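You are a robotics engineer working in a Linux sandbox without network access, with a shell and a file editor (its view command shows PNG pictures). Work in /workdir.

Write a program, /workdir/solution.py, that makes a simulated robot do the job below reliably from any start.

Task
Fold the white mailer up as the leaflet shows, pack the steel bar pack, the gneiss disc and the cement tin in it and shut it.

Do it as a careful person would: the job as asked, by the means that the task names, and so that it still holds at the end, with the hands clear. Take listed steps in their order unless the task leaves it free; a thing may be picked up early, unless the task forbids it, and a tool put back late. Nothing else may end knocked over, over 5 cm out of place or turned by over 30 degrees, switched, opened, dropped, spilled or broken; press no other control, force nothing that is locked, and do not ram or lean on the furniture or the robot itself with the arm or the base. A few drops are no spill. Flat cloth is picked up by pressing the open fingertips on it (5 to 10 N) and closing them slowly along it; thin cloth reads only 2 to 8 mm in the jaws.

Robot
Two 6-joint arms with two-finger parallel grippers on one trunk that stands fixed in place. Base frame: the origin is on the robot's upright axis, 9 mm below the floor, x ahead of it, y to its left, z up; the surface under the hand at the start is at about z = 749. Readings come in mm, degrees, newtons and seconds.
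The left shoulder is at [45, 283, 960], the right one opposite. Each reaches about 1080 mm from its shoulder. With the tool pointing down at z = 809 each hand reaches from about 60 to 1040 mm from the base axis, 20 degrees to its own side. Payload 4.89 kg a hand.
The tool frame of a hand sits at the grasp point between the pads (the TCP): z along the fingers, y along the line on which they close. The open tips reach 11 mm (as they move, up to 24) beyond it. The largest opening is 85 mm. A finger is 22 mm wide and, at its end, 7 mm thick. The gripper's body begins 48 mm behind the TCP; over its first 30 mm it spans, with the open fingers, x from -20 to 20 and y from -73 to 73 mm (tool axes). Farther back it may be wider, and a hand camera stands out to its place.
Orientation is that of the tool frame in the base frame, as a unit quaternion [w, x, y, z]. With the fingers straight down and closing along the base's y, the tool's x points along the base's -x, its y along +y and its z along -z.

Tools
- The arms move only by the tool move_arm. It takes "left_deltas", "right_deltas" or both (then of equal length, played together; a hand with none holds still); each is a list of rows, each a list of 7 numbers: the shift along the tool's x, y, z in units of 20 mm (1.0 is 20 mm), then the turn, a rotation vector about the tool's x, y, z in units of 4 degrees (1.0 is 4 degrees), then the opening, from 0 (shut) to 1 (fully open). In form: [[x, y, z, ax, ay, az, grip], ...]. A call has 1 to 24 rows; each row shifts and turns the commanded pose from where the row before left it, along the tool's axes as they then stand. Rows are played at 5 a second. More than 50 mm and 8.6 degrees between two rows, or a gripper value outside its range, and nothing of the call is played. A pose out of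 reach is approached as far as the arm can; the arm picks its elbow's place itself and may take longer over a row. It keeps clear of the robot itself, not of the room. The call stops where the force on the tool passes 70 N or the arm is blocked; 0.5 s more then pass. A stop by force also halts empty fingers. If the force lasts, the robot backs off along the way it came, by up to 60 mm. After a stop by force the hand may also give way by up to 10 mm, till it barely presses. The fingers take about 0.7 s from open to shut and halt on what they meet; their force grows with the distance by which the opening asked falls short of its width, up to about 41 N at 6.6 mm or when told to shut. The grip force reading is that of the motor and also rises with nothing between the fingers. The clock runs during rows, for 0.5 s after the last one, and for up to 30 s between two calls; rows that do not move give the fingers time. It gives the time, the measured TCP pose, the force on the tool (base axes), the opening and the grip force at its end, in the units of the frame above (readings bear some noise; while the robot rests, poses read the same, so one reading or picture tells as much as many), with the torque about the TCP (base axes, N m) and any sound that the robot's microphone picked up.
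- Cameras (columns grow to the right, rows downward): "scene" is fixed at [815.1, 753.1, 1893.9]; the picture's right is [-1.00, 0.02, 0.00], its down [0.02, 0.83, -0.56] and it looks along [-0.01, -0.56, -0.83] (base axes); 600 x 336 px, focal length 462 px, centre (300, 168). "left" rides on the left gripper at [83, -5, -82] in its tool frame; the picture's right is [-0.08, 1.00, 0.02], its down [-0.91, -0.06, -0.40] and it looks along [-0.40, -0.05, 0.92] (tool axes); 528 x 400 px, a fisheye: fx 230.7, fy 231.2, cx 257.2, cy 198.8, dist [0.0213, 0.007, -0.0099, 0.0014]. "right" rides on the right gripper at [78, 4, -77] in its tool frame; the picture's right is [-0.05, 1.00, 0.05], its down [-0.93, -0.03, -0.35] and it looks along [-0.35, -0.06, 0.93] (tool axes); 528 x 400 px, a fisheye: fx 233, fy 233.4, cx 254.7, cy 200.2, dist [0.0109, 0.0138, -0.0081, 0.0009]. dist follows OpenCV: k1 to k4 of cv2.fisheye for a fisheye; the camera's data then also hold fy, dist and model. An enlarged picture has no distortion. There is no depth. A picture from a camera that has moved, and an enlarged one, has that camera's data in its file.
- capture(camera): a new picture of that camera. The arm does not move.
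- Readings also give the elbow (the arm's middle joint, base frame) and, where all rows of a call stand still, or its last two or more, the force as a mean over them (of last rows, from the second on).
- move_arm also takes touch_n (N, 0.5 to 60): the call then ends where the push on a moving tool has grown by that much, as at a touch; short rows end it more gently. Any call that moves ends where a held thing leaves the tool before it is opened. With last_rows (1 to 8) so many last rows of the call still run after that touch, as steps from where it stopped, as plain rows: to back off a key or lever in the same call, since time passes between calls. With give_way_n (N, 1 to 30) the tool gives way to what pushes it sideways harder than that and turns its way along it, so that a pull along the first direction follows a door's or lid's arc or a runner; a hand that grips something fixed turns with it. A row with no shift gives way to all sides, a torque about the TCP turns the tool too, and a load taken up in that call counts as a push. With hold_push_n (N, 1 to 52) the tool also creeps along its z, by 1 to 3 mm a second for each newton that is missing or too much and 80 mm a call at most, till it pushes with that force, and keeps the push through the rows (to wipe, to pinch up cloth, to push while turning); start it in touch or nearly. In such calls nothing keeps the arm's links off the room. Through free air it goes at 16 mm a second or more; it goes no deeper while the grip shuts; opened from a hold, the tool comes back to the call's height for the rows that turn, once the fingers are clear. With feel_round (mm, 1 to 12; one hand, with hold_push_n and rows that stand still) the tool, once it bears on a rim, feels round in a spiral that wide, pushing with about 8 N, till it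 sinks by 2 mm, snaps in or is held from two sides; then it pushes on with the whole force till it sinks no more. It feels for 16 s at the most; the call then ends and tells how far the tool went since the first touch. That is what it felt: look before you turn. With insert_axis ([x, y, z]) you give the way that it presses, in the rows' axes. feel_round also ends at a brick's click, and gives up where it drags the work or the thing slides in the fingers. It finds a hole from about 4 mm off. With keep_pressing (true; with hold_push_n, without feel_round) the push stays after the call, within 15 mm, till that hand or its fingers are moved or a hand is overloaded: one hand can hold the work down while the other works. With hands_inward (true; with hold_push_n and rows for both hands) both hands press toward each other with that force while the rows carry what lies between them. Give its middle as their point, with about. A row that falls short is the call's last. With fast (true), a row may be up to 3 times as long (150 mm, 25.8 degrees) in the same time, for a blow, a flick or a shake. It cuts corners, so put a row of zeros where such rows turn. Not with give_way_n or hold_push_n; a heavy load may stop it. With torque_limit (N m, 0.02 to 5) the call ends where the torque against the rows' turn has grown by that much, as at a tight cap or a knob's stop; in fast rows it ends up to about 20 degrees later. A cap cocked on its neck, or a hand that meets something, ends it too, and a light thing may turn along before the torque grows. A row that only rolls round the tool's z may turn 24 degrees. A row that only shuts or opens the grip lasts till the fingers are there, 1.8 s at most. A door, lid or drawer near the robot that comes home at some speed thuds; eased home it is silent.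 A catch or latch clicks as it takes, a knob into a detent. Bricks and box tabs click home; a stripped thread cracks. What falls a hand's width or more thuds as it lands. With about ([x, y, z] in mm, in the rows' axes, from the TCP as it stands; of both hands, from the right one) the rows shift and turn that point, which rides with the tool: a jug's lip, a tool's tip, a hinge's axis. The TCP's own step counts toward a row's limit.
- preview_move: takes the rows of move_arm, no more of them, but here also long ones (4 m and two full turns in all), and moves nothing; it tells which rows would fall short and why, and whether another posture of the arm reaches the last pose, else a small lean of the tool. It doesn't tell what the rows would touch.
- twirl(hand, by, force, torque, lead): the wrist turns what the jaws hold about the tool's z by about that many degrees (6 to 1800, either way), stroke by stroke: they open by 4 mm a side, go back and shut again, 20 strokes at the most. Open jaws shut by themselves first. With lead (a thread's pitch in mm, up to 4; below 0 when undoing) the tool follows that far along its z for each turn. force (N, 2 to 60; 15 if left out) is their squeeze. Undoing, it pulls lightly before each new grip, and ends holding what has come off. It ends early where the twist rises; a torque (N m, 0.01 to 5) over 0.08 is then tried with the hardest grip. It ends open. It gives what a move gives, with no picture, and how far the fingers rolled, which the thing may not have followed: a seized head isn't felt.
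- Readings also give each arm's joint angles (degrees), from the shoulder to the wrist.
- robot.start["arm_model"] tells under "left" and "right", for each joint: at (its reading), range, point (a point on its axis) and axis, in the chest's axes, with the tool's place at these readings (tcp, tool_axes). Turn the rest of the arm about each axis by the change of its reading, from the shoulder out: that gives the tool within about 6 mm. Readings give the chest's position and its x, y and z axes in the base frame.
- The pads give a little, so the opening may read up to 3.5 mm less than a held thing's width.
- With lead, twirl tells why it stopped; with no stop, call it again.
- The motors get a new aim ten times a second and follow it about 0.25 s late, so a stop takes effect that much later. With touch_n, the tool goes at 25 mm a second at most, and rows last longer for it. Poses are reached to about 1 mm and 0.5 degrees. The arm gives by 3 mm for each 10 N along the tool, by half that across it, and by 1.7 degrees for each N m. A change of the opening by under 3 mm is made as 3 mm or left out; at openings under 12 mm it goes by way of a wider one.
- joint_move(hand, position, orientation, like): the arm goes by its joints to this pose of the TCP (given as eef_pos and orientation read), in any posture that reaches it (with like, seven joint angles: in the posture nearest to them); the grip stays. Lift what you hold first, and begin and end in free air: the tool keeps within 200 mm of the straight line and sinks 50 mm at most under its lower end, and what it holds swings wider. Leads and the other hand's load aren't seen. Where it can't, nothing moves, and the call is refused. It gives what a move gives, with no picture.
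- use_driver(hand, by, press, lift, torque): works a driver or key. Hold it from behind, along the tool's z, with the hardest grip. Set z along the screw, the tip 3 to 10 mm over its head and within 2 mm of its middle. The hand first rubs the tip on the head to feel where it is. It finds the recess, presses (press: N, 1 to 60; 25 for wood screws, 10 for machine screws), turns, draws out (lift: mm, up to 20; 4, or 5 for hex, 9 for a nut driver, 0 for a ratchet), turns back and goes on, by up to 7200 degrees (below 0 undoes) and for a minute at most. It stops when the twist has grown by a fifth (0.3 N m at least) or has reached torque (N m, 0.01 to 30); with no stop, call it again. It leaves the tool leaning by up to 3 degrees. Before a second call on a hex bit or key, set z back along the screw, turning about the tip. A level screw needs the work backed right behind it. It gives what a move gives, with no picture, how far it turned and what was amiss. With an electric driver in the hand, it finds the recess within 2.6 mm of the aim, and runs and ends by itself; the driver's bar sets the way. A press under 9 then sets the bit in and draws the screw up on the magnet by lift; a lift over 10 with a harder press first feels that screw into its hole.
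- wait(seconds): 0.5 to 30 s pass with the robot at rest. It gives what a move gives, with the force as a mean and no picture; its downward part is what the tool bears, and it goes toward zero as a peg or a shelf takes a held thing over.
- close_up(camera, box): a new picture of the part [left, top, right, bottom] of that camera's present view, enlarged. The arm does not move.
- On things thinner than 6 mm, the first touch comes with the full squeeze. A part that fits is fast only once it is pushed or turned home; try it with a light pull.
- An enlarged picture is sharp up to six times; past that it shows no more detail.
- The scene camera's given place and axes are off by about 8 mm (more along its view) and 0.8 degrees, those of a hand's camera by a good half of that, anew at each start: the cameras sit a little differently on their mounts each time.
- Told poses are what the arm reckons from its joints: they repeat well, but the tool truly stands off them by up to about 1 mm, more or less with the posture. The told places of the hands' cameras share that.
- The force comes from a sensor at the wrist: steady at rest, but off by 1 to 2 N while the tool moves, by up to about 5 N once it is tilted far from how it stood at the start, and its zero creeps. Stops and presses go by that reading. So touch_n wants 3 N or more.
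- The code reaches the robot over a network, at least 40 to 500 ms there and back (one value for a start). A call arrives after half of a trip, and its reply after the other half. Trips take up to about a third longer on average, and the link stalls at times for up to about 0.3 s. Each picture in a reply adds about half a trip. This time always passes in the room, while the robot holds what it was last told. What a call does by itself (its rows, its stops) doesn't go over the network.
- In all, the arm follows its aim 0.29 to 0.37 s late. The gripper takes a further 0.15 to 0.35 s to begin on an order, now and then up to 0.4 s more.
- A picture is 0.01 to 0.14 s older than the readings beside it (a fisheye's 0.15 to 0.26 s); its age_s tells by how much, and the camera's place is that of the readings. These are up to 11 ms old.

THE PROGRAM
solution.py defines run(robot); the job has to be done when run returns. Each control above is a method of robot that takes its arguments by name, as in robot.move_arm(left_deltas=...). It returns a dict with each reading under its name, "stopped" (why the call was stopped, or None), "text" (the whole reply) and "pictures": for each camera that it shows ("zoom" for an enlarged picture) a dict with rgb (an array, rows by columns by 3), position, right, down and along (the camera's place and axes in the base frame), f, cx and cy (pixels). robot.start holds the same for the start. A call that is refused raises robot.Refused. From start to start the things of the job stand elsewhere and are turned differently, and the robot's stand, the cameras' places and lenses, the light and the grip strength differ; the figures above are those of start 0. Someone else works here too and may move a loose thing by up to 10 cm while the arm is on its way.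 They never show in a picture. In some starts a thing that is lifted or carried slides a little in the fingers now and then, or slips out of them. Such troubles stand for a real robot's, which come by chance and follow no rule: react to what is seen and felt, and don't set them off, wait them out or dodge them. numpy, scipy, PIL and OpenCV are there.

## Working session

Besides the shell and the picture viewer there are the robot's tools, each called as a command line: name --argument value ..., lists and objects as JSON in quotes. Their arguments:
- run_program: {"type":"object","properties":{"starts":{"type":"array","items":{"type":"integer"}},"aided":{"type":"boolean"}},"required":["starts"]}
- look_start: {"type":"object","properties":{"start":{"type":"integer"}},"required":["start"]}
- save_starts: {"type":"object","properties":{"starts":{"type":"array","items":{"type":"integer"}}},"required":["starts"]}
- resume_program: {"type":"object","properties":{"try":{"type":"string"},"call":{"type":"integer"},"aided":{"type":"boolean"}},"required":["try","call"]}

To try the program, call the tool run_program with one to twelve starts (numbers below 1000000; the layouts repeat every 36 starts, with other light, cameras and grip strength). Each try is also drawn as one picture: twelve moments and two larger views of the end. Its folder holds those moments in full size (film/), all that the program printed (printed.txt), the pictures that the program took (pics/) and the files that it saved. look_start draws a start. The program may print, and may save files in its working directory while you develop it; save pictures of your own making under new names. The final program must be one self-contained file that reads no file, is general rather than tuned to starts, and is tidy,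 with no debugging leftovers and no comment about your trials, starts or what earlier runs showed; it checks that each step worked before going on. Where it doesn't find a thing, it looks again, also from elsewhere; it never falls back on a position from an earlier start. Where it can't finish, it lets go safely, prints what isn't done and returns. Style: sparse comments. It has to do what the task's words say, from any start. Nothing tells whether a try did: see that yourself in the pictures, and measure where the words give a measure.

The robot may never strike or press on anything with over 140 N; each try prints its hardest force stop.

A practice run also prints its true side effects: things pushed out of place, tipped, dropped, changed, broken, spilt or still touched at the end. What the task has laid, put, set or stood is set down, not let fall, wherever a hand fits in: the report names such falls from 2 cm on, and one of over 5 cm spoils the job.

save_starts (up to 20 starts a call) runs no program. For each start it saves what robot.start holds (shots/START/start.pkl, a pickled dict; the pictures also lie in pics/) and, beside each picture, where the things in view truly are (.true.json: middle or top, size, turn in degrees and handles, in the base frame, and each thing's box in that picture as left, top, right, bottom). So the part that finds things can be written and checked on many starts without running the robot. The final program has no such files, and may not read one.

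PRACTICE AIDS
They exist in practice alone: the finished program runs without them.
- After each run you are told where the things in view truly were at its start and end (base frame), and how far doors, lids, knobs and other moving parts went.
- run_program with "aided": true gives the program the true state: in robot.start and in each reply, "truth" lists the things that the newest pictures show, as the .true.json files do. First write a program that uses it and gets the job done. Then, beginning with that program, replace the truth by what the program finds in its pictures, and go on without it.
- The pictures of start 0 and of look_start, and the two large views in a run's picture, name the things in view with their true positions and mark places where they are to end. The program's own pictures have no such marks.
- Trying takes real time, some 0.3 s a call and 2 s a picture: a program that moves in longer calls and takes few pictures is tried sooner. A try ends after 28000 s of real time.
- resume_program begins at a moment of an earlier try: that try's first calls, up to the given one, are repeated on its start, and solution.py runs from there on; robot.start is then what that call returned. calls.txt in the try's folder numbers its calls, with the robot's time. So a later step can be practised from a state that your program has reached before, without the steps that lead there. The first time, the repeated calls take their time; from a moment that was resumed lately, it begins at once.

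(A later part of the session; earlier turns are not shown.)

```bash
cd /workdir && cat src/10_geom.py src/20_arms.py
```

```text
"""Folds the white mailer as its leaflet shows, packs three things in it and shuts it.

Lengths are in mm, angles in degrees. The box frame lies on the table under the middle of
the mailer's floor: x to its right, y toward the lid, z up. A side is +1 (right) or -1 (left).
"""
import itertools
import re

import cv2
import numpy as np
from scipy import ndimage
from scipy.optimize import least_squares
from scipy.spatial.transform import Rotation

X, Y, Z = np.eye(3)
HAND = {1: "right", -1: "left"}


class Failed(Exception):
    """A step did not work."""


class Slipped(Failed):
    """A carried thing has left the fingers."""


def vec(*values):
    return np.array(values, float)


def unit(v):
    v = np.asarray(v, float)
    return v / np.linalg.norm(v, axis=-1, keepdims=True)


def sin(degrees):
    return np.sin(np.radians(degrees))


def cos(degrees):
    return np.cos(np.radians(degrees))


def bearing(v):
    return np.degrees(np.arctan2(v[..., 1], v[..., 0]))


def wrap(degrees):
    return (degrees + 180) % 360 - 180


def turn(axis, degrees):
    return Rotation.from_rotvec(np.asarray(axis) * np.radians(degrees)).as_matrix()


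def frame(origin, axes=np.eye(3)):
    T = np.eye(4)
    T[:3, :3], T[:3, 3] = axes, origin
    return T


def flat_frame(x, y, z, yaw):
    return frame((x, y, z), turn(Z, yaw))


def apply(T, points):
    return np.asarray(points, float) @ T[:3, :3].T + T[:3, 3]


def lifted(points, z):
    points = np.asarray(points, float)
    return np.concatenate([points, np.full(points.shape[:-1] + (1,), float(z))], -1)


# ---------------------------------------------------------------- the mailer's die cut

CARD = 3.0
HALF_DEPTH = 61.5
EAR_X, SIDE_X, TOP_X, INNER_X, END_X = 100.0, 103.3, 166.2, 173.1, 233.0
LID_Y, FLAP_Y, END_Y, WING_X = 124.5, 244.0, 301.0, 91.7
HEIGHT = 64.5
BLANK_MIDDLE = vec(0, 60, 0)


def die_cut():
    """Each panel's parent, a point of its crease, the crease's axis and its flat outline."""
    def both(half):
        return half + [(-x, y) for x, y in half[::-1]]

    d = HALF_DEPTH
    panels = {
        "floor": (None, (0, 0), X, both([(SIDE_X, -d), (SIDE_X, d)])),
        "front": ("floor", (0, -d), -X, both([(0.1, -113.7), (5.3, -115.1), (9.1, -119), (10.5, -124.2),
                                              (EAR_X, -124.2), (EAR_X, -d)])),
        "back": ("floor", (0, d), X, both([(EAR_X, d), (EAR_X, LID_Y)])),
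        "lid": ("back", (0, LID_Y), X, both([(WING_X, LID_Y), (WING_X, FLAP_Y)])),
        "flap": ("lid", (0, FLAP_Y), X, both([(86.5, FLAP_Y), (86.5, 279), (83.6, 290), (75.5, 298), (64.5, END_Y)])),
    }
    ear = [(EAR_X, 64.6), (152.3, 64.6), (156.3, 68.5), (156.3, 106), (131.6, 120), (EAR_X, 122.2)]
    wing = [(WING_X, 128), (100, 129), (120, 143), (133, 159), (144.8, 179), (144.8, 220), (WING_X, 238.5)]
    for s in HAND:
        for name, parent, x, outline in (
                ("front ear", "front", EAR_X, [(x, -y) for x, y in ear[::-1]]),
                ("back ear", "back", EAR_X, ear),
                ("wing", "lid", WING_X, wing),
                ("outer", "floor", SIDE_X, [(SIDE_X, -63), (TOP_X, -63), (TOP_X, 63), (SIDE_X, 63)]),
                ("top", ("outer", s), TOP_X, [(TOP_X, -59), (INNER_X, -58.7), (INNER_X, 58.7), (TOP_X, 59)]),
                ("inner", ("top", s), INNER_X, [(INNER_X, -58.7), (END_X, -55.5), (END_X, 55.5), (INNER_X, 58.7)])):
            panels[name, s] = (parent, (s * x, 0), -s * Y, [(s * u, v) for u, v in outline[::s]])
    return panels


PANELS = die_cut()


def panel_frames(angles):
    """What takes each flat panel to its place in the box frame, at these crease angles."""
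    frames = {None: np.eye(4)}
    for name, (parent, crease, axis, _) in PANELS.items():
        R, pivot = turn(axis, angles.get(name, 0.0)), vec(*crease, CARD / 2)
        frames[name] = frames[parent] @ frame(pivot - R @ pivot, R)
    return frames


def outside(name, angles, u, v):
    """Where the point (u, v) of a flat panel's underside is at these crease angles."""
    return apply(panel_frames(angles)[name], (u, v, 0))


# ---------------------------------------------------------------- the arms

FULL_OPENING = 85.0
PAD = 7.0


def tip_length(opening):
    """How far the fingertips reach beyond the TCP."""
    return np.sqrt(57.5 ** 2 - (opening / 2 - 5.5) ** 2) - 33.2


def hand_axes(lean=(0, 0), camera=-90):
    """Tool axes with the wrist leaning by so many degrees toward +x and +y, the camera at that bearing."""
    down = np.array([[1, 0, 0], [0, -1, 0], [0, 0, -1.0]])
    return turn(vec(-lean[1], lean[0], 0), 1) @ turn(Z, camera) @ down


def hand_pose(tip, lean=(0, 0), camera=-90, opening=0.0, corner=(0, 0)):
    """The TCP's pose that puts the fingertips' middle, or a point that far from it in tool x and y, at tip."""
    R = hand_axes(lean, camera)
    return frame(vec(*tip) - R @ vec(*corner, tip_length(opening)), R)


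def lean_and_roll(T):
    """A hand's lean, and how far its camera is turned from facing the robot."""
    up = -T[:3, 2]
    lean = np.degrees(np.arccos(np.clip(up[2], -1, 1))) * up[:2] / (np.hypot(*up[:2]) + 1e-9)
    return vec(*lean, wrap(bearing(turn(vec(-lean[1], lean[0], 0), -1) @ T[:3, 0]) - 180))


def joint_room(side, T):
    """How many degrees the arm keeps from its joint limits and singular postures at the poses T."""
    mirror = vec(1, -side, 1)
    z, x = T[..., :3, 2] * mirror, T[..., :3, 0] * mirror
    wrist = T[..., :3, 3] * mirror - 242.1 * z - vec(60, 420, 960)
    span = np.maximum(np.hypot(wrist[..., 0], wrist[..., 1]), 134.0)
    heading = bearing(wrist) + np.degrees(np.arcsin(133.9 / span))
    out = np.stack([cos(heading), sin(heading), 0 * heading], -1)
    across = np.cross(Z, out)
    link = unit(np.cross(z, across))
    end = wrist - 100 * link
    r, h = (end * out).sum(-1), end[..., 2]
    elbow = np.degrees(np.arccos(np.clip((r * r + h * h - 425 ** 2 - 392.3 ** 2) / (2 * 425 * 392.3), -1, 1)))
    shoulder = np.degrees(np.arctan2(r, h) - np.arctan2(392.3 * sin(elbow), 425 + 392.3 * cos(elbow)))
    pitch = shoulder + elbow + np.degrees(np.arctan2(link[..., 2], (link * out).sum(-1)))
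    swing = np.degrees(np.arccos(np.abs((z * across).sum(-1))))
    roll = np.degrees(np.arccos(np.clip(-(x * link).sum(-1), -1, 1)))
    return np.minimum.reduce([elbow - 15, 160 - elbow, 112 - shoulder, 273 - pitch, swing - 10, 175 - roll])


def leanings(side, tip, camera=180):
    """Poses with the shut fingers at a point, leaning more and more toward the shoulder."""
    toward = unit(vec(60, -420 * side) - tip[:2])
    return (hand_pose(tip, lean * toward, camera) for lean in range(0, 37, 3))


def first_in_reach(side, poses):
    return next((pose for pose in poses if joint_room(side, pose) > 8), None)


class Arms:
    """Turns paths of poses in the base frame into move_arm calls."""

    def __init__(self, robot):
        self.robot, self.reading = robot, robot.start
        self.aim = {s: self.pose(s) for s in HAND}
        self.opening = {s: min(self.width(s), FULL_OPENING) for s in HAND}
        self.heard, self.carrying = "", False

    def pose(self, side):
        w, x, y, z = self.reading[HAND[side] + "_orientation"]
        return frame(self.reading[HAND[side] + "_eef_pos"], Rotation.from_quat([x, y, z, w]).as_matrix())

    def width(self, side):
        return self.reading[HAND[side] + "_grip_width"]

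    def force(self, side):
        return vec(*self.reading[HAND[side] + "_wrist_force"])

    def tip(self, side):
        return apply(self.pose(side), (0, 0, tip_length(self.width(side))))

    def shifted(self, side, shift):
        return frame(shift) @ self.aim[side]

    def note(self, reading):
        self.reading = reading
        self.heard += " ".join(line for line in reading["text"].splitlines() if "sound" in line or "heard" in line)

    def wait(self, seconds):
        self.note(self.robot.wait(seconds=seconds))

    def rows(self, paths, speed):
        """Evenly timed poses along the paths, one list for each hand."""
        count = max(map(len, paths.values()))
        keys = {}
        for s, path in paths.items():
            poses = [self.aim[s], *path] + [path[-1]] * (count - len(path))
            keys[s] = np.array([[*T[:3, 3], *lean_and_roll(T)] for T in poses])
        steps = [np.diff(k, axis=0) for k in keys.values()]
        cost = np.max([np.maximum(np.linalg.norm(d[:, :3], axis=1) / min(speed / 5, 45),
                                  (np.linalg.norm(d[:, 3:5], axis=1) + abs(d[:, 5])) / 8) for d in steps], axis=0)
        clock = np.r_[0, np.cumsum(cost + 1e-6)]
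        ticks = np.linspace(0, clock[-1], int(np.ceil(clock[-1])) + 1)[1:]
        spaced = {s: np.array([np.interp(ticks, clock, column) for column in k.T]).T for s, k in keys.items()}
        return {s: [frame(k[:3], hand_axes(k[3:5], k[5] + 180)) for k in rows] for s, rows in spaced.items()}

    def move(self, paths, speed=200, opening=None, rest=0, **options):
        """Follows a path with each hand given. Returns whether a touch ended the move."""
        poses = {s: path + path[-1:] * rest for s, path in self.rows(paths, speed).items()}
        if opening is not None:
            self.opening.update({s: opening for s in paths})
        done = 0
        while done < len(next(iter(poses.values()))):
            deltas = {HAND[s] + "_deltas": [self.row_to(s, T) for T in path[done:done + 24]] for s, path in poses.items()}
            self.note(self.robot.move_arm(**deltas, **options))
            stopped = self.reading["stopped"]
            if stopped or "hold_push_n" in options:
                self.aim.update({s: self.pose(s) for s in paths})
            if not stopped:
                done += 24
            elif "as was asked" in stopped:
                return True
            elif "left the tool" not in stopped:
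                raise Failed("a move was " + stopped)
            elif self.carrying:
                raise Slipped("it slipped from the fingers")
            else:
                done += int(re.search(r"\d+|$", stopped).group() or 1)
        if any(np.linalg.norm((self.aim[s] - self.pose(s))[:3, 3]) > 25 for s in paths):
            raise Failed("a hand did not get where it was sent")
        return False

    def row_to(self, side, T):
        step, self.aim[side] = np.linalg.inv(self.aim[side]) @ T, T
        spin = Rotation.from_matrix(step[:3, :3]).as_rotvec(degrees=True)
        return np.r_[step[:3, 3] / 20, spin / 4, self.opening[side] / FULL_OPENING].tolist()

    def grip(self, side, opening):
        self.move({side: [self.aim[side]]}, opening=opening)
        return self.width(side)

    def press(self, side, newtons):
        """Presses straight down, and goes on doing so until this hand is moved again."""
        down = self.aim[side][:3, :3].T @ -Z
        self.move({side: [self.aim[side]]}, rest=4, hold_push_n=newtons, keep_pressing=True, insert_axis=down.tolist())

    def let_up(self, side):
        """Ends a press, which has left the commanded pose deeper than the hand."""
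        self.move({side: [self.shifted(side, 28 * Z)]})
        self.aim[side] = self.pose(side)
```

```bash
cd /workdir && cat src/30_eyes.py src/32_table.py
```

```text
# ---------------------------------------------------------------- seeing

def brightness(rgb):
    return np.log(rgb.mean(-1) + 8)


def tint(rgb, red, green, blue):
    return np.log(rgb + 8) @ np.float32([red, green, blue])


def greenness(rgb):
    return tint(rgb, -0.7, 1, -0.3)


def blurred(image, sigma):
    """A Gaussian blur that passes over unseen (NaN) cells."""
    seen = np.isfinite(image)
    total, weight = (cv2.GaussianBlur(np.float32(a), (0, 0), sigma) for a in (np.where(seen, image, 0), seen))
    return np.where(seen, total / np.maximum(weight, 1e-6), np.nan)


def grid(T, xs, ys, step):
    """Points in the xy plane of a frame: rows go along y, columns along x."""
    x, y = np.meshgrid(np.arange(*xs, step), np.arange(*ys, step))
    return apply(T, np.stack([x, y, 0 * x], -1))


def finger_shapes(opening):
    """Points that enclose each finger's pad and links, in the tool frame."""
    half, tip = opening / 2, tip_length(opening)
    pad = [(11, half, tip), (11, half + 10, tip), (11, half, tip - 45), (11, half + 13, tip - 45)]
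    links = [(18, half, tip - 40), (18, half + 28, tip - 48), (20, 62, -63), (20, 0, -48), (35, 50, -80), (35, 0, -80)]
    return [np.concatenate([np.multiply(part, (x, y, 1)) for x in (-1, 0, 1)]) for part in (pad, links) for y in (-1, 1)]


class View:
    """A hand camera's picture. Its mount holds how far the camera truly sits off its told place."""

    def __init__(self, picture, side, mount, hand, opening):
        self.lens, self.side, self.mount = picture, side, mount
        self.told = frame(picture["position"], np.column_stack([picture[k] for k in ("right", "down", "along")]))
        self.rgb = np.float32(picture["rgb"])
        hidden = np.ones(self.rgb.shape[:2], np.uint8)
        cv2.circle(hidden, (round(picture["cx"]), round(picture["cy"])), round(1.08 * picture["f"]), 0, -1)
        for part in finger_shapes(opening):
            hull = cv2.convexHull(np.int32(self.pixels(apply(hand, part))))
            cv2.fillConvexPoly(hidden, hull, 1)
            cv2.polylines(hidden, [hull], True, 1, 16)
        self.rgb[hidden > 0] = np.nan

    def pose(self, mount=None):
        mount = self.mount if mount is None else mount
        return self.told @ frame(mount[:3], turn(mount[3:], 1))

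    def pixels(self, points, mount=None):
        lens = self.lens
        x, y, z = np.moveaxis(apply(np.linalg.inv(self.pose(mount)), points), -1, 0)
        r = np.hypot(x, y) + 1e-9
        angle = np.minimum(np.arctan2(r, z), 1.5)
        scale = angle * np.polyval([*lens["dist"][::-1], 1], angle ** 2) / r
        return np.stack([lens["cx"] + lens["f"] * x * scale, lens["cy"] + lens["fy"] * y * scale], -1)

    def cast(self, points, height):
        """Where the lines of sight through the points are at that height."""
        eye = self.pose()[:3, 3]
        return eye + (points - eye) * (height - eye[2]) / (points[..., 2:] - eye[2])

    def colours(self, points):
        """The colours at a two-dimensional array of points; NaN where they are not seen."""
        at = np.float32(self.pixels(points))
        return cv2.remap(self.rgb, at[..., 0], at[..., 1], cv2.INTER_LINEAR, borderValue=(np.nan,) * 3)


def free_edges(spacing=7.0):
    """For each panel, points on the flat blank's outline and the outward normals there."""
    outlines = {name: np.float32(panel[3]) for name, panel in PANELS.items()}

    def clear(point):
        return all(cv2.pointPolygonTest(o, tuple(map(float, point)), True) < -5 for o in outlines.values())
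    edges = {}
    for name, outline in outlines.items():
        samples = []
        for a, b in zip(outline, np.roll(outline, -1, 0)):
            count = int(round(np.linalg.norm(b - a) / spacing))
            normal = unit([b[1] - a[1], a[0] - b[0]])
            samples += [(*p, CARD, *normal, 0) for p in a + np.outer((np.arange(count) + 0.5) / max(count, 1), b - a)
                        if clear(p + 6 * normal) and not (abs(p[0]) > END_X - 0.1 and 16 < abs(p[1]) < 48)]
        edges[name] = np.reshape(samples, (-1, 2, 3))
    return edges


EDGES = free_edges()


def outline_of(names):
    return np.concatenate([EDGES[name] for name in names])


def search_outline(views, outline, around, reach, yaws, step=5.0):
    """The frame within reach of another, turned by one of the yaws, where a bright outline fits best."""
    half = int(np.ceil(np.abs(outline[:, 0, :2]).max() * 1.1 / step))
    size = (int(reach / step) + half) * step
    cells = grid(around, (-size, size + 1), (-size, size + 1), step)
    field = 0
    for view in views:
        slope = np.stack(np.gradient(blurred(brightness(view.colours(cells)), 1.2))[::-1], -1)
        field = field - np.nan_to_num(slope / (np.linalg.norm(slope, axis=-1, keepdims=True) + 0.02))
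    fits = []
    for yaw in yaws:
        points, normals = np.moveaxis(outline @ turn(Z, yaw).T, 1, 0)
        template = np.zeros((2 * half + 1, 2 * half + 1, 2), np.float32)
        column, row = np.clip(np.round(points[:, :2] / step).astype(int) + half, 0, 2 * half).T
        np.add.at(template, (row, column), normals[:, :2])
        _, score, _, at = cv2.minMaxLoc(cv2.matchTemplate(np.float32(field), template, cv2.TM_CCORR))
        fits.append((score, *((vec(*at) + half) * step - size), 0, yaw))
    return around @ flat_frame(*max(fits)[1:])


class Sighting:
    """Where a view shows the edges that an outline, laid in a frame, leads one to expect."""

    def __init__(self, view, T, outline, reach, feature=brightness, least=0.08):
        points, normals = apply(T, outline[:, 0]), outline[:, 1] @ T[:3, :3].T
        at = view.pixels(points)
        along = unit(view.pixels(points + np.cross(Z, normals)) - at + 1e-9)
        across = along[:, ::-1] * (1, -1)
        scale = ((view.pixels(points + normals) - at) * across).sum(-1)
        across *= np.sign(scale)[:, None]
        offsets = np.arange(-24, 24.1, 0.25)
        lines = np.float32(at[:, None] + offsets[:, None] * across[:, None])
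        rgb = cv2.remap(view.rgb, lines[..., 0], lines[..., 1], cv2.INTER_LINEAR, borderValue=(np.nan,) * 3)
        level = np.exp(feature(rgb))
        drop = np.nan_to_num(-ndimage.gaussian_filter1d(level, 4, order=1, truncate=3))
        drop[abs(offsets) > np.maximum(reach * abs(scale), 2)[:, None]] = 0
        rows, best = np.arange(len(at)), np.clip(drop.argmax(1), 1, len(offsets) - 2)
        self.visible = np.isfinite(level[:, abs(offsets) < 5]).all(1)
        found = (15 * drop[rows, best] > least * level[rows, best]) & (drop[rows, best - 1] > 0) & (drop[rows, best + 1] > 0)
        found &= self.visible
        self.view, self.points, self.pixels, self.across = view, outline[found, 0], lines[rows, best][found], across[found]

    def misses(self, T, mount=None):
        return ((self.view.pixels(apply(T, self.points), mount) - self.pixels) * self.across).sum(-1)


def settle(views, T, outline, reaches=(12, 5, 3), **edge):
    """Slides and turns a frame till its outline lies on the edges seen. Also gives the share that agrees."""
    for reach in reaches:
        seen = [Sighting(view, T, outline, reach, **edge) for view in views]

        def misses(p):
            return np.concatenate([s.misses(T @ flat_frame(p[0], p[1], 0, p[2])) for s in seen] + [p / 20])
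        fit = least_squares(misses, np.zeros(3), loss="cauchy", f_scale=0.3 + reach / 8)
        T = T @ flat_frame(*fit.x[:2], 0, fit.x[2])
    return T, (abs(fit.fun[:-3]) < 2).sum() / max(sum(s.visible.sum() for s in seen), len(outline) / 2)


def calibrate(views, T, height_spread):
    """Fits the flat blank's frame and both cameras' mounts to all the views of it."""
    mounts = {view.side: view.mount for view in views}
    outline, height = outline_of(PANELS), T[2, 3]
    for reach in (20, 10, 5, 3):
        seen = [Sighting(view, T, outline, reach) for view in views]

        def misses(p):
            trial = dict(zip(mounts, p[4:].reshape(-1, 6)))
            pixels = np.concatenate([s.misses(T @ flat_frame(*p[:4]), trial[s.view.side]) for s in seen])
            return np.r_[pixels / (1 + (pixels / (0.3 + reach / 8)) ** 2) ** 0.35, (T[2, 3] + p[2] - height) / height_spread,
                         (p[4:].reshape(-1, 6) / (4, 4, 4, 0.4, 0.4, 0.4)).ravel()]
        p = least_squares(misses, np.concatenate([np.zeros(4), *mounts.values()]), max_nfev=15).x
        T = T @ flat_frame(*p[:4])
        for mount, value in zip(mounts.values(), p[4:].reshape(-1, 6)):
            mount[:] = value
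    return T


def flat_blank_distances():
    """Distances from the flat blank, on a grid of 1 mm with the box frame's origin in its middle."""
    outside_blank = np.ones((1001, 1001), np.uint8)
    for panel in PANELS.values():
        cv2.fillPoly(outside_blank, [np.int32(np.round(panel[3])) + 500], 0)
    return cv2.distanceTransform(outside_blank, cv2.DIST_L2, 5)


BLANK_DISTANCES = flat_blank_distances()


def off_blank(blank, points):
    at = np.clip(np.round(apply(np.linalg.inv(blank), points)).astype(int) + 500, 0, 1000)
    return BLANK_DISTANCES[at[..., 1], at[..., 0]]


def seen_mean(layers):
    """The mean over those views that see a cell; 0 where none does."""
    return np.nansum(layers, 0) / np.maximum(np.isfinite(layers).sum(0), 1)


class Table:
    """Its frame lies at the right end of the near edge, with x along that edge and y away from the robot."""

    STEP = 5.0

    def __init__(self, views, blank):
        centre = apply(blank, BLANK_MIDDLE)
        cells = grid(frame(centre), (-950, 950), (-950, 950), self.STEP)
        beside = np.where(off_blank(blank, cells) > 8, 1, np.nan)
        slopes = []
        for view in views:
            slope = np.stack(np.gradient(blurred(greenness(view.colours(cells)) * beside, 1.5))[::-1], -1)
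            slopes.append(slope / (np.linalg.norm(slope, axis=-1, keepdims=True) + 0.01))
        offsets, field = (cells - centre)[..., :2].reshape(-1, 2), seen_mean(slopes).reshape(-1, 2)
        strong = np.linalg.norm(field, axis=1) > 0.25
        offsets, field = offsets[strong], field[strong]

        def border(inward, farthest):
            normal = vec(cos(inward), sin(inward))
            votes = np.histogram(-offsets @ normal, np.arange(30, farthest, self.STEP), weights=(field @ normal) ** 3)[0]
            votes = ndimage.gaussian_filter1d(votes, 1.5)
            return votes.max(), 30 + self.STEP * (votes.argmax() + 0.5), inward
        _, depth, inward = max(border(a, 500) for a in np.arange(-70, 30, 0.5))
        right, left = (border(inward + a, 900)[1] for a in (90, -90))
        self.frame, self.length = flat_frame(*centre, inward - 90) @ frame((right, -depth, 0)), right + left
        self.cells = grid(self.frame, (-self.length, 0), (0, 900), self.STEP)
        self.room = self.room_from_obstacles(views, blank)

    def room_from_obstacles(self, views, blank):
        """Each cell's distance from the leaflet and from whatever else is large and is not the table's top."""
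        beside = off_blank(blank, self.cells) > 12
        bare = []
        for view in views:
            rgb = view.colours(self.cells)
            green, light = blurred(greenness(rgb), 2), blurred(brightness(rgb), 2)
            sample = beside & np.isfinite(green) & (np.arange(len(green)) * self.STEP < 450)[:, None]
            if sample.sum() > 500:
                plain = (green > np.median(green[sample]) - 0.04) & (light < np.median(light[sample]) + 0.35)
                bare.append(np.where(np.isfinite(green), plain, np.nan))
        taken = ndimage.binary_opening(beside & (seen_mean(bare) < 0.3), np.ones((21, 21)))
        return ndimage.distance_transform_edt(~taken) * self.STEP

    def local(self, points):
        return apply(np.linalg.inv(self.frame), points)

    def refine_edge(self, views, blank):
        u = self.local(blank[:3, 3])[0] + np.arange(-420, 420, 7.0)
        edge = np.array([[(x, 0, 0), -Y] for x in u[u < -20]])
        edge = edge[off_blank(blank, apply(self.frame, edge[:, 0])) > 14]
        above = [view for view in views if self.local(view.told[:3, 3])[1] > 0]
        self.frame, agreed = settle(above, self.frame, edge, (25, 10, 5), feature=greenness, least=0.02)
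        return agreed


# ---------------------------------------------------------------- the things to pack

PACK, DISC, TIN = "steel bar pack", "gneiss disc", "cement tin"
TINTS = {PACK: (-1, 0, 1), TIN: (1, -1, 0), DISC: (0.7, -1, 0.3)}
LEAST_CONTRAST = {PACK: 0.12, TIN: 0.15, DISC: 0.02}
THING_HEIGHT = 18.0


class Thing:
    """Its frame lies under its middle, with x along its longer side."""

    def __init__(self, name, place, length, width):
        self.name, self.place, self.length, self.width = name, place, length, width

    @property
    def middle(self):
        return self.place[:3, 3]

    def span(self, camera):
        return self.length if camera % 180 == 90 else self.width

    def grasp(self, camera, lean):
        """The hand's pose in the thing's frame, leaning toward its camera about the line on which it closes."""
        toward = vec(cos(camera), sin(camera))
        height = 2.5 + 11 * abs(sin(lean))
        return hand_pose((*(height - 10) * sin(lean) * toward, height), lean * toward, camera, self.span(camera))


def likeness(name, view, cells, blank):
    """How much of the thing's colour the cells show. The grey disc is not sought on the card or the other things."""
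    rgb = view.colours(cells)
    level = tint(rgb, *TINTS[name])
    if name == DISC:
        for other in (PACK, TIN):
            colour = tint(rgb, *TINTS[other])
            vivid = colour > np.nanmedian(np.r_[colour.ravel(), 0]) + 0.4
            if vivid.any():
                level[ndimage.distance_transform_edt(~vivid) * np.linalg.norm(cells[0, 1] - cells[0, 0]) < 14] = np.nan
        if blank is not None:
            level[off_blank(blank, view.cast(cells, blank[2, 3])) < 7] = np.nan
    return level


def spot_thing(name, views, cells, others, blank=None):
    """The cells, clear of the other things, around which the thing's colour stands out; the best first."""
    step = np.linalg.norm(cells[0, 1] - cells[0, 0])
    radius, label = int((60 if name == PACK else 48) / step), int(13 / step) * 2 + 1
    ring = cv2.circle(np.zeros((2 * radius + 1,) * 2, np.uint8), (radius, radius), radius, 1)
    total, weights = 0, 0.3
    for view in views:
        level = blurred(likeness(name, view, cells + THING_HEIGHT / 2 * Z, blank), 3 / step)
        seen = cv2.GaussianBlur(np.float32(np.isfinite(level)), (0, 0), 14 / step) > 0.7
        filled = cv2.morphologyEx(np.nan_to_num(level, nan=-9), cv2.MORPH_CLOSE, np.ones((label, label))) + 0 * level
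        around = cv2.dilate(np.float32(np.where(seen, np.nan_to_num(blurred(filled, 6 / step), nan=-9), -9)), ring)
        score = np.where(seen & (around > -9), blurred(filled, 12 / step) - around, np.nan)
        weight = np.isfinite(score) * (500 / np.linalg.norm(cells - view.told[:3, 3], axis=-1)) ** 3
        total, weights = total + np.nan_to_num(score) * weight, weights + weight
    score = total / weights
    for other in others:
        score[np.linalg.norm(cells - other.middle, axis=-1) < 42] = 0
    peaks = (score > LEAST_CONTRAST[name]) & (score == ndimage.maximum_filter(score, 2 * radius))
    log("   spot", name, np.sort(score[peaks])[::-1][:3].round(2).tolist())
    return cells[peaks][np.argsort(-score[peaks])][:3]


def measure_thing(name, view, middle, blank=None):
    """Fits the thing's shape to its silhouette near a point. Gives None unless it fits."""
    cells = grid(frame(middle + THING_HEIGHT / 2 * Z), (-66, 67), (-66, 67), 1.5)
    level = blurred(likeness(name, view, cells, blank), 1)
    radii = np.linalg.norm((cells - middle)[..., :2], axis=-1)
    seen = np.isfinite(level)
    if seen[radii < 28].mean() < 0.75 or not seen[radii > 48].any():
        return None
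    low, high = np.median(level[seen & (radii > 48)]), np.percentile(level[seen & (radii < 24)], 70)
    cover = np.clip((level[seen] - low) / max(high - low, 0.02) * 2 - 0.5, 0, 1)
    layers = np.array([view.cast(cells[seen], middle[2] + z) - middle for z in np.linspace(0, THING_HEIGHT, 4)])[..., :2]

    def silhouette(p):
        x, y, yaw, length, width = p
        offsets = (layers - (x, y)) @ turn(Z, yaw)[:2, :2]
        if name == PACK:
            return (abs(offsets) - (length / 2, width / 2)).max(-1).min(0)
        return np.linalg.norm(offsets, axis=-1).min(0) - width / 2

    usual = vec(70, 45) if name == PACK else vec(53, 53)
    near = (cells - middle)[seen][(cover > 0.5) & (radii[seen] < 48), :2]
    p = np.r_[0, 0, bearing(np.linalg.eigh(near.T @ near)[1][:, 1]), usual]
    for softness in (3, 1):
        p = least_squares(lambda q: np.r_[0.5 - 0.5 * np.tanh(silhouette(q) / softness) - cover, (q[3:] - usual) * softness ** 2 / 4],
                          p, max_nfev=20).x
    distance = silhouette(p)
    inner, outer = cover[(distance > -6) & (distance < -1.5)], cover[(distance > 2) & (distance < 7)]
    if not (inner.size and outer.size) or inner.mean() - outer.mean() < 0.45 or abs(p[3:] / usual - 1).max() > 0.25:
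        return None
    return Thing(name, flat_frame(*(middle + vec(*p[:2], 0)), p[2] * (name == PACK)), p[3 if name == PACK else 4], p[4])


def find_thing(name, views, cells, others, blank=None):
    for middle in spot_thing(name, views, cells, others, blank):
        for view in sorted(views, key=lambda v: np.linalg.norm(v.told[:3, 3] - middle)):
            thing = measure_thing(name, view, middle, blank)
            if thing:
                return thing
    return None
```

```bash
cd /workdir && cat src/38_slide.py src/39_poses.py src/40_job.py
```

```text
# ---------------------------------------------------------------- sliding the flat blank

# The inner corners on the blank's right, each as two edges: a point and the outward normal.
NOOKS = {
    "wing": [((115, 121.2), (0.069, 0.998)), ((110, 136), (0.573, -0.819))],
    "front": [((156.3, -80), (1, 0)), ((160, -63), (0, -1))],
    "back": [((156.3, 80), (1, 0)), ((160, 63), (0, 1))],
    "flap": [((86.5, 260), (1, 0)), ((118, 229.3), (0.329, 0.944))],
}
CAGES = [(("wing", 1), ("wing", -1))] + [(("front", s), (other, -s)) for other in ("wing", "flap", "back") for s in HAND]
FINGERTIP = np.stack(np.meshgrid(np.linspace(-11, 11, 23), np.linspace(-PAD, PAD, 15), (0, -1.5, -3)), -1).reshape(-1, 3)


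def seat(side, blank, nook, gap=0):
    """The pose with the shut fingers on the table in a nook, a gap from both its edges; None if out of reach."""
    points, normals = np.moveaxis(np.array(NOOKS[nook[0]]) * (nook[1], 1), 1, 0)
    edges = (points * normals).sum(1)
    out = blank[:3, :2] @ np.linalg.solve(normals, (1, 1))
    for pose in leanings(side, apply(blank, (*np.linalg.solve(normals, edges + 12), 0))):
        tip = (FINGERTIP + tip_length(0) * Z) @ (blank[:3, :3].T @ pose[:3, :3]).T
        foot = tip[tip[:, 2] <= tip[:, 2].min() + CARD, :2]
        pose[:3, 3] = apply(blank, (*np.linalg.solve(normals, edges - (foot @ normals.T).min(0)), -tip[:, 2].min()))
        if joint_room(side, np.array([pose, frame(7 * out) @ pose @ frame(-130 * Z)])).min() > 3:
            return frame(gap * out) @ pose
    return None


def route_between(start, goal):
    """The blank's frames on its way: it is slid to just behind the goal, turned there and slid on."""
    first = np.linalg.inv(goal) @ start
    yaw = bearing(first[:3, 0])
    turning = BLANK_MIDDLE + min(abs(yaw), 35) * Y
    stations = np.array([[*apply(first, BLANK_MIDDLE), yaw], [*turning, yaw], [*turning, 0], [*BLANK_MIDDLE, 0]])
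    steps = [stations[:1]]
    for a, b in zip(stations, stations[1:]):
        steps.append(np.linspace(a, b, int(np.linalg.norm((b - a) * (1, 1, 1, 3)) / 15) + 2)[1:])
    return [goal @ flat_frame(*step) @ frame(-BLANK_MIDDLE) for step in np.concatenate(steps)]


def choose_cage(route):
    """A nook for each hand, such that both can go farthest along the route, and how far that is."""
    def possible(blank, nooks):
        right, left = (seat(side, blank, nooks[side]) for side in HAND)
        return right is not None and left is not None and left[1, 3] - right[1, 3] > 110
    best = ({}, 0)
    for nooks in [dict(zip(HAND, cage[::order])) for cage in CAGES for order in (1, -1)]:
        count = next((i for i, blank in enumerate(route) if not possible(blank, nooks)), len(route))
        if count > best[1]:
            best = (nooks, count)
        if count == len(route):
            break
    return best


def choose_push(blank, goal):
    """For a blank that only the left hand reaches: a nook from which to push it through its middle, and its way."""
    options = []
    for nook in [(name, s) for name in NOOKS for s in HAND]:
        pose = seat(-1, blank, nook)
        if pose is not None:
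            way = unit((apply(blank, BLANK_MIDDLE) - apply(pose, tip_length(0) * Z)) * (1, 1, 0))
            route = [frame(distance * way) @ blank for distance in range(0, 91, 15)]
            if all(seat(-1, step, nook) is not None for step in route):
                options.append((way @ (apply(goal, BLANK_MIDDLE) - apply(blank, BLANK_MIDDLE)), {-1: nook}, route))
    if not options:
        raise Failed("the blank is out of reach")
    return max(options, key=lambda option: option[0])[1:]


# ---------------------------------------------------------------- hand poses in the box frame

def outward(side):
    """The bearing that keeps a hand's camera on its own side."""
    return 90 - 90 * side


def back_pose(angle, r, x, lean, gap):
    """The right hand's shut fingers, a gap under the back wall and lid at r from the wall's crease."""
    point = outside("back", {"back": angle}, x, HALF_DEPTH + r) + gap * vec(0, sin(angle), -cos(angle))
    return hand_pose(point, lean, np.interp(angle, (20, 80), (25, 0)))


def floor_pose(y, z):
    """The open fingers on the floor, with the hand low enough for the lid to swing over it."""
    return hand_pose((0, y, z), (0, -50), opening=FULL_OPENING, corner=(11, 0))


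def front_pose(side, angle, r):
    """The shut fingers under the front wall, r from its crease: first their back, later their tips."""
    point = outside("front", {"front": angle}, side * 40, -HALF_DEPTH - r)
    lean = (side * np.interp(angle, (60, 120), (8, 12)), np.interp(angle, (70, 120), (-22, -30)))
    thickness, depth = np.interp(angle, (100, 125), (13, PAD)), np.interp(angle, (60, 75, 100, 125), (20, 6, 6, 0))
    return hand_pose(point, lean, outward(side), corner=(0, -side * thickness)) @ frame(depth * Z)


def ear_pose(side, end, angle, r):
    """The shut fingers behind an ear. At the back the hand starts out leaning, to pass under the lid's wing."""
    x = EAR_X + r * cos(angle) + 13 * sin(angle)
    y = HALF_DEPTH + 2 - r * sin(angle) + 13 * cos(angle)
    ducked = np.interp(angle, (20, 100), (1, 0)) * (end > 0)
    lean = (side * (20 + 15 * ducked), -8 * (end > 0) - 10 * ducked)
    return hand_pose((side * x, end * y + 8 * ducked, 20), lean, side * 60 * ducked - 90)


def side_pose(side, angle, r):
    """The back of the shut fingers under the edge of a side panel."""
    point = outside(("outer", side), {("outer", side): angle}, side * (SIDE_X + r), 0)
    lean = side * vec(np.interp(angle, (20, 80), (30, 15)), np.interp(angle, (20, 80), (14, 0)))
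    return hand_pose(point, lean, corner=(0, side * 13)) @ frame(25 * Z)


def wing_pose(side, angle, r):
    gap = np.interp(angle, (120, 170), (14, 9))
    tip = (side * (WING_X + r * cos(angle) + gap * sin(angle)), HALF_DEPTH - r * sin(angle) + gap * cos(angle), 140)
    lean = (side * np.interp(angle, (0, 90, 170), (20, 28, 20)), np.interp(angle, (100, 160), (-10, -35)))
    return hand_pose(tip, lean, outward(side))


def flap_pose(side, angle, back=0):
    """The fingers on both faces of the flap, with the lid upright."""
    crease, R = vec(0, HALF_DEPTH, HEIGHT + FLAP_Y - LID_Y), turn(X, angle)
    upright = hand_pose((side * 40, HALF_DEPTH, 214), (side * 25, 0), outward(side))
    return frame(crease - R @ crease, R) @ upright @ frame(-back * Z)


def working_room(places):
    """The least room that the arms' joints have in the hardest poses, with the box frame at these places."""
    rooms = [np.maximum(*(joint_room(side, places @ front_pose(side, 0, 72)) for side in HAND)),
             joint_room(1, places @ back_pose(114, 52, 0, (0, 30), 7)), joint_room(-1, places @ floor_pose(-56, 55))]
    for side in HAND:
        poses = (ear_pose(side, 1, -28, 88), ear_pose(side, -1, -28, 88), ear_pose(side, 1, 0, 105), side_pose(side, 14, 150),
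                 wing_pose(side, -14, 85), flap_pose(side, 0, 55), flap_pose(side, 88 * (side > 0)))
        rooms += [joint_room(side, places @ pose) for pose in poses]
    return np.min(rooms, axis=0)


def off_tray(pose):
    """How far the gripper and its camera stay from the folded tray and its upright lid."""
    balls = vec((0, 35, 5, 12), (0, -35, 5, 12), (0, 50, -50, 25), (0, -50, -50, 25), (83, 0, -82, 28), (-8, 0, -100, 48), (0, 0, -180, 45))
    centres = apply(pose, balls[:, :3])
    return min((np.linalg.norm(np.maximum(abs(centres - middle) - half, 0), axis=1) - balls[:, 3]).min()
               for middle, half in (((0, 0, 0), (105, 64, 66)), ((0, 63, 150), (145, 6, 91))))


# ---------------------------------------------------------------- the job

OVERHANG_Y = -80.0
PACKING_LEAN = 15
STRADDLE = 70
LOOKOUTS = [{-1: ((-600, 170), -90), 1: ((-200, 300), -90)},
            {-1: ((-760, 130), -20), 1: ((-360, 170), -10)},
            {-1: ((-520, 130), -160), 1: ((-280, 250), 50)}]


class Job:
    def __init__(self, robot):
        self.robot, self.arms = robot, Arms(robot)
        self.mounts = {side: np.zeros(6) for side in HAND}
        self.box, self.table, self.station, self.things = None, None, None, {}
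        self.flat = True

    def at(self, *args, **kwargs):
        return self.box @ hand_pose(*args, **kwargs)

    def local(self, point):
        return apply(np.linalg.inv(self.box), point)

    def go(self, side, *path, **options):
        return self.arms.move({side: list(path)}, **options)

    def nudged(self, side, *shift):
        return self.arms.shifted(side, self.box[:3, :3] @ vec(*shift))

    def aside(self, side):
        return self.at((side * 220, -70, 170), (side * 15, 0))

    def view(self, reading, side):
        return View(reading["pictures"][HAND[side]], side, self.mounts[side], self.arms.pose(side), self.arms.width(side))

    def look(self, *sides):
        self.arms.wait(0.5)
        return [self.view(self.robot.capture(camera=HAND[side]), side) for side in sides or HAND]

    # ------------------------------------------------------------ looking round

    def lookout(self, side, number=0, shift=(0, 0)):
        spot, camera = LOOKOUTS[number][side]
        tip, home = apply(self.table.frame, (*np.add(spot, shift), 290)), vec(500, -side * 200, self.box[2, 3] + 290)
        camera += bearing(self.table.frame[:3, 0])
        return first_in_reach(side, (pose for point in np.linspace(tip, home, 8) for pose in leanings(side, point, camera)))

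    def look_round(self, shift=(0, 0)):
        views = []
        for number in reversed(range(len(LOOKOUTS))):
            self.arms.move({side: [self.lookout(side, number, shift)] for side in HAND}, opening=0)
            views += self.look()
        return views

    def find_blank(self, views, around, reach):
        outline = outline_of(PANELS)
        blank = search_outline(views, outline, around, reach, range(0, 360, 4))
        return blank if max(settle([view], blank, outline, (20, 8, 4))[1] for view in views) > 0.5 else None

    def survey(self):
        """Finds the blank, the table and the things, feels the table's height and calibrates the cameras."""
        views, around = [self.view(self.robot.start, side) for side in HAND], flat_frame(680, 200, 745, 0)
        for x in (600, 700, None):
            self.box = self.find_blank(views, around, 450)
            if self.box is not None:
                break
            if x is None:
                raise Failed("the flat mailer was not found")
            self.arms.move({side: [hand_pose((x, 100 - side * 200, 1050), (-15, 0), 180)] for side in HAND}, opening=0)
            views = self.look()
        self.box = calibrate(views, self.box, 8)
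        self.table = Table(views, self.box)
        views += self.look_round()
        self.map_table(views, 8)
        self.box[2, 3] = self.feel_table()
        self.map_table(views, 0.3)
        self.station = self.choose_station()

    def map_table(self, views, height_spread):
        self.box = calibrate(views, self.box, height_spread)
        self.table = Table(views, self.box)
        self.table.refine_edge(views, self.box)
        self.things = {}
        for name in TINTS:
            self.seek(name, views)

    def others(self, name):
        return [thing for thing in self.things.values() if thing.name != name]

    def seek(self, name, views):
        """Finds a thing anywhere on the table, from more places if these views do not show it."""
        for shift in ((-70, 60), (90, -50), None):
            thing = find_thing(name, views, self.table.cells[:135], self.others(name), self.box if self.flat else None)
            if thing:
                self.things[name] = thing
                return thing
            if shift:
                views = self.look_round(shift)
        raise Failed(f"the {name} was not found")

    def feel_table(self):
        cells = grid(self.table.frame, (-300, -59), (60, 400), 20).reshape(-1, 3)
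        room = np.minimum.reduce([off_blank(self.box, cells)] + [np.linalg.norm(cells - t.middle, axis=1) - 40 for t in self.things.values()])
        spot = cells[np.argmax(np.minimum(room, 90) - np.linalg.norm(self.table.local(cells) - (-200, 150, 0), axis=1) / 10)]
        self.go(1, first_in_reach(1, leanings(1, spot + 30 * Z)))
        if not self.go(1, self.arms.shifted(1, -55 * Z), speed=12, touch_n=5):
            raise Failed("the table was not felt where it was seen")
        height = self.arms.tip(1)[2]
        self.go(1, self.lookout(1))
        return height

    # ------------------------------------------------------------ making room and placing the blank

    def choose_station(self):
        """The nearest place along the table's edge where the arms have good room."""
        stations = np.arange(-800, -149, 5.0)
        room = working_room(np.array([self.table.frame @ frame((u, -OVERHANG_Y, 0)) for u in stations]))
        way = abs(stations - self.table.local(apply(self.box, BLANK_MIDDLE))[0])
        return stations[np.argmax(np.minimum(ndimage.minimum_filter1d(room, 9), 15) - way / 500)]

    def work_place(self):
        """On the table's edge, which the front wall overhangs."""
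        return self.table.frame @ frame((self.station, -OVERHANG_Y, 0))

    def clearance(self, points):
        """How far the points are from where the mailer and the hands will pass."""
        goal = self.work_place()
        x, y, _ = np.moveaxis(apply(np.linalg.inv(goal), points), -1, 0)
        if not self.flat:
            return np.maximum(abs(x) - 180, y - 240)
        zones = [np.maximum(abs(x) - 300, y - 170), np.maximum(abs(x - 60) - 240, y - np.where(x > 60, 390, 340))]
        return np.minimum.reduce(zones + [off_blank(blank, points) - min(2 * i, 25) for i, blank in enumerate(route_between(self.box, goal))])

    def free_spots(self, thing):
        """Where a thing may wait, the nearest places first."""
        cells, room = self.table.cells[::4, ::4].reshape(-1, 3), self.table.room[::4, ::4].ravel()
        u, v, _ = self.table.local(cells).T
        free = (room > 85) & (u < -55) & (u > 55 - self.table.length) & (v > 55) & (self.clearance(cells) > 50)
        for other in self.others(thing.name):
            free &= np.linalg.norm(cells - other.middle, axis=1) > 105
        return cells[free][np.argsort(np.linalg.norm(cells[free] - thing.middle, axis=1))]

    def make_room(self):
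        for _ in range(8):
            in_the_way = [thing for thing in self.things.values() if self.clearance(thing.middle) < thing.width / 2 + 8]
            if not in_the_way:
                return
            self.park(max(in_the_way, key=lambda thing: self.table.local(thing.middle)[1]).name)
        raise Failed("the things could not be moved out of the blank's way")

    def find_box(self, views, panels):
        """Brings the box frame up to date from those panels that lie flat. Returns how far it has moved."""
        outline, before = outline_of(panels), self.box
        self.box, agreed = settle(views, before, outline)
        if agreed < 0.75:
            found = settle(views, search_outline(views, outline, before, 150, range(-45, 46, 3), 4.0), outline)
            self.box, agreed = max((self.box, agreed), found, key=lambda fit: fit[1])
        log("   box agreed", round(agreed, 2))
        if agreed < 0.5:
            raise Failed("the mailer was lost from sight")
        corners = lifted([(-150, 0), (150, 0)], 0)
        return np.linalg.norm(apply(self.box, corners) - apply(before, corners), axis=1).max()

    def slide(self, nooks, route):
        """Sets the shut fingers down in nooks of the blank's outline and takes it along the route."""
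        arms = self.arms

        def seats(blanks, gap, height):
            return {s: [frame(height[s] * Z) @ seat(s, blank, nooks[s], gap) for blank in blanks] for s in nooks}

        def backed_off(distance):
            return {s: [arms.aim[s] @ frame(-distance * Z)] for s in nooks}
        above = seats(route[:1], 7, dict.fromkeys(nooks, 8))
        arms.move({s: [path[0] @ frame(-110 * Z)] for s, path in above.items()}, opening=0)
        if self.find_box(self.look(), PANELS) > 3:
            return
        arms.move(above)
        height = {}
        for s in nooks:
            self.go(s, arms.shifted(s, -11 * Z), speed=10, touch_n=4)
            height[s] = max(arms.pose(s)[2, 3] - above[s][0][2, 3] + 8, -0.5)
        self.trace("down")
        if max(height.values()) < 2.2:
            arms.move(seats(route[:1], 0.7, height), speed=40)
            arms.move(seats(route, 0.7, height), speed=90)
            self.box = route[-1]
            self.trace("slid")
            arms.move(seats(route[-1:], 4, dict.fromkeys(nooks, 6)), speed=40)
        arms.move(backed_off(130))
        self.find_box(self.look(), PANELS)

    def study_blank(self):
        """Looks at the blank and the table's edge from close by, and calibrates the cameras on it anew."""
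        views = []
        for x, y, camera in ((150, 130, 35), (170, 110, -90)):
            poses = {s: [self.at((s * x, y, 170), (s * 3, -16), 90 - s * (90 - camera + (40 if s < 0 < camera else 0)))] for s in HAND}
            self.arms.move(poses, opening=0)
            views += self.look()
        self.find_box(views[2:], PANELS)
        self.box = calibrate(views, self.box, 0.1)
        if self.table.refine_edge(views, self.box) < 0.3:
            raise Failed("the table's edge was not found")

    def place_blank(self):
        def placed(tolerance):
            off = np.linalg.inv(self.work_place()) @ self.box
            return max(abs(off[0, 3]) / 8, abs(off[1, 3]), abs(bearing(off[:3, 0])) * 2) < tolerance
        for _ in range(14):
            if placed(15):
                for name in TINTS:
                    if not self.ready_for_packing(self.things[name], self.things[name].place):
                        self.park(name)
                self.study_blank()
                self.trace("studied")
                if placed(4):
                    return
            self.make_room()
            route = route_between(self.box, self.work_place())
            nooks, count = choose_cage(route)
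            log("   cage", nooks, count, len(route))
            self.slide(*((nooks, route[:count]) if count > min(3, len(route) - 1) else choose_push(self.box, self.work_place())))
        raise Failed("the blank could not be brought to the table's edge")
```

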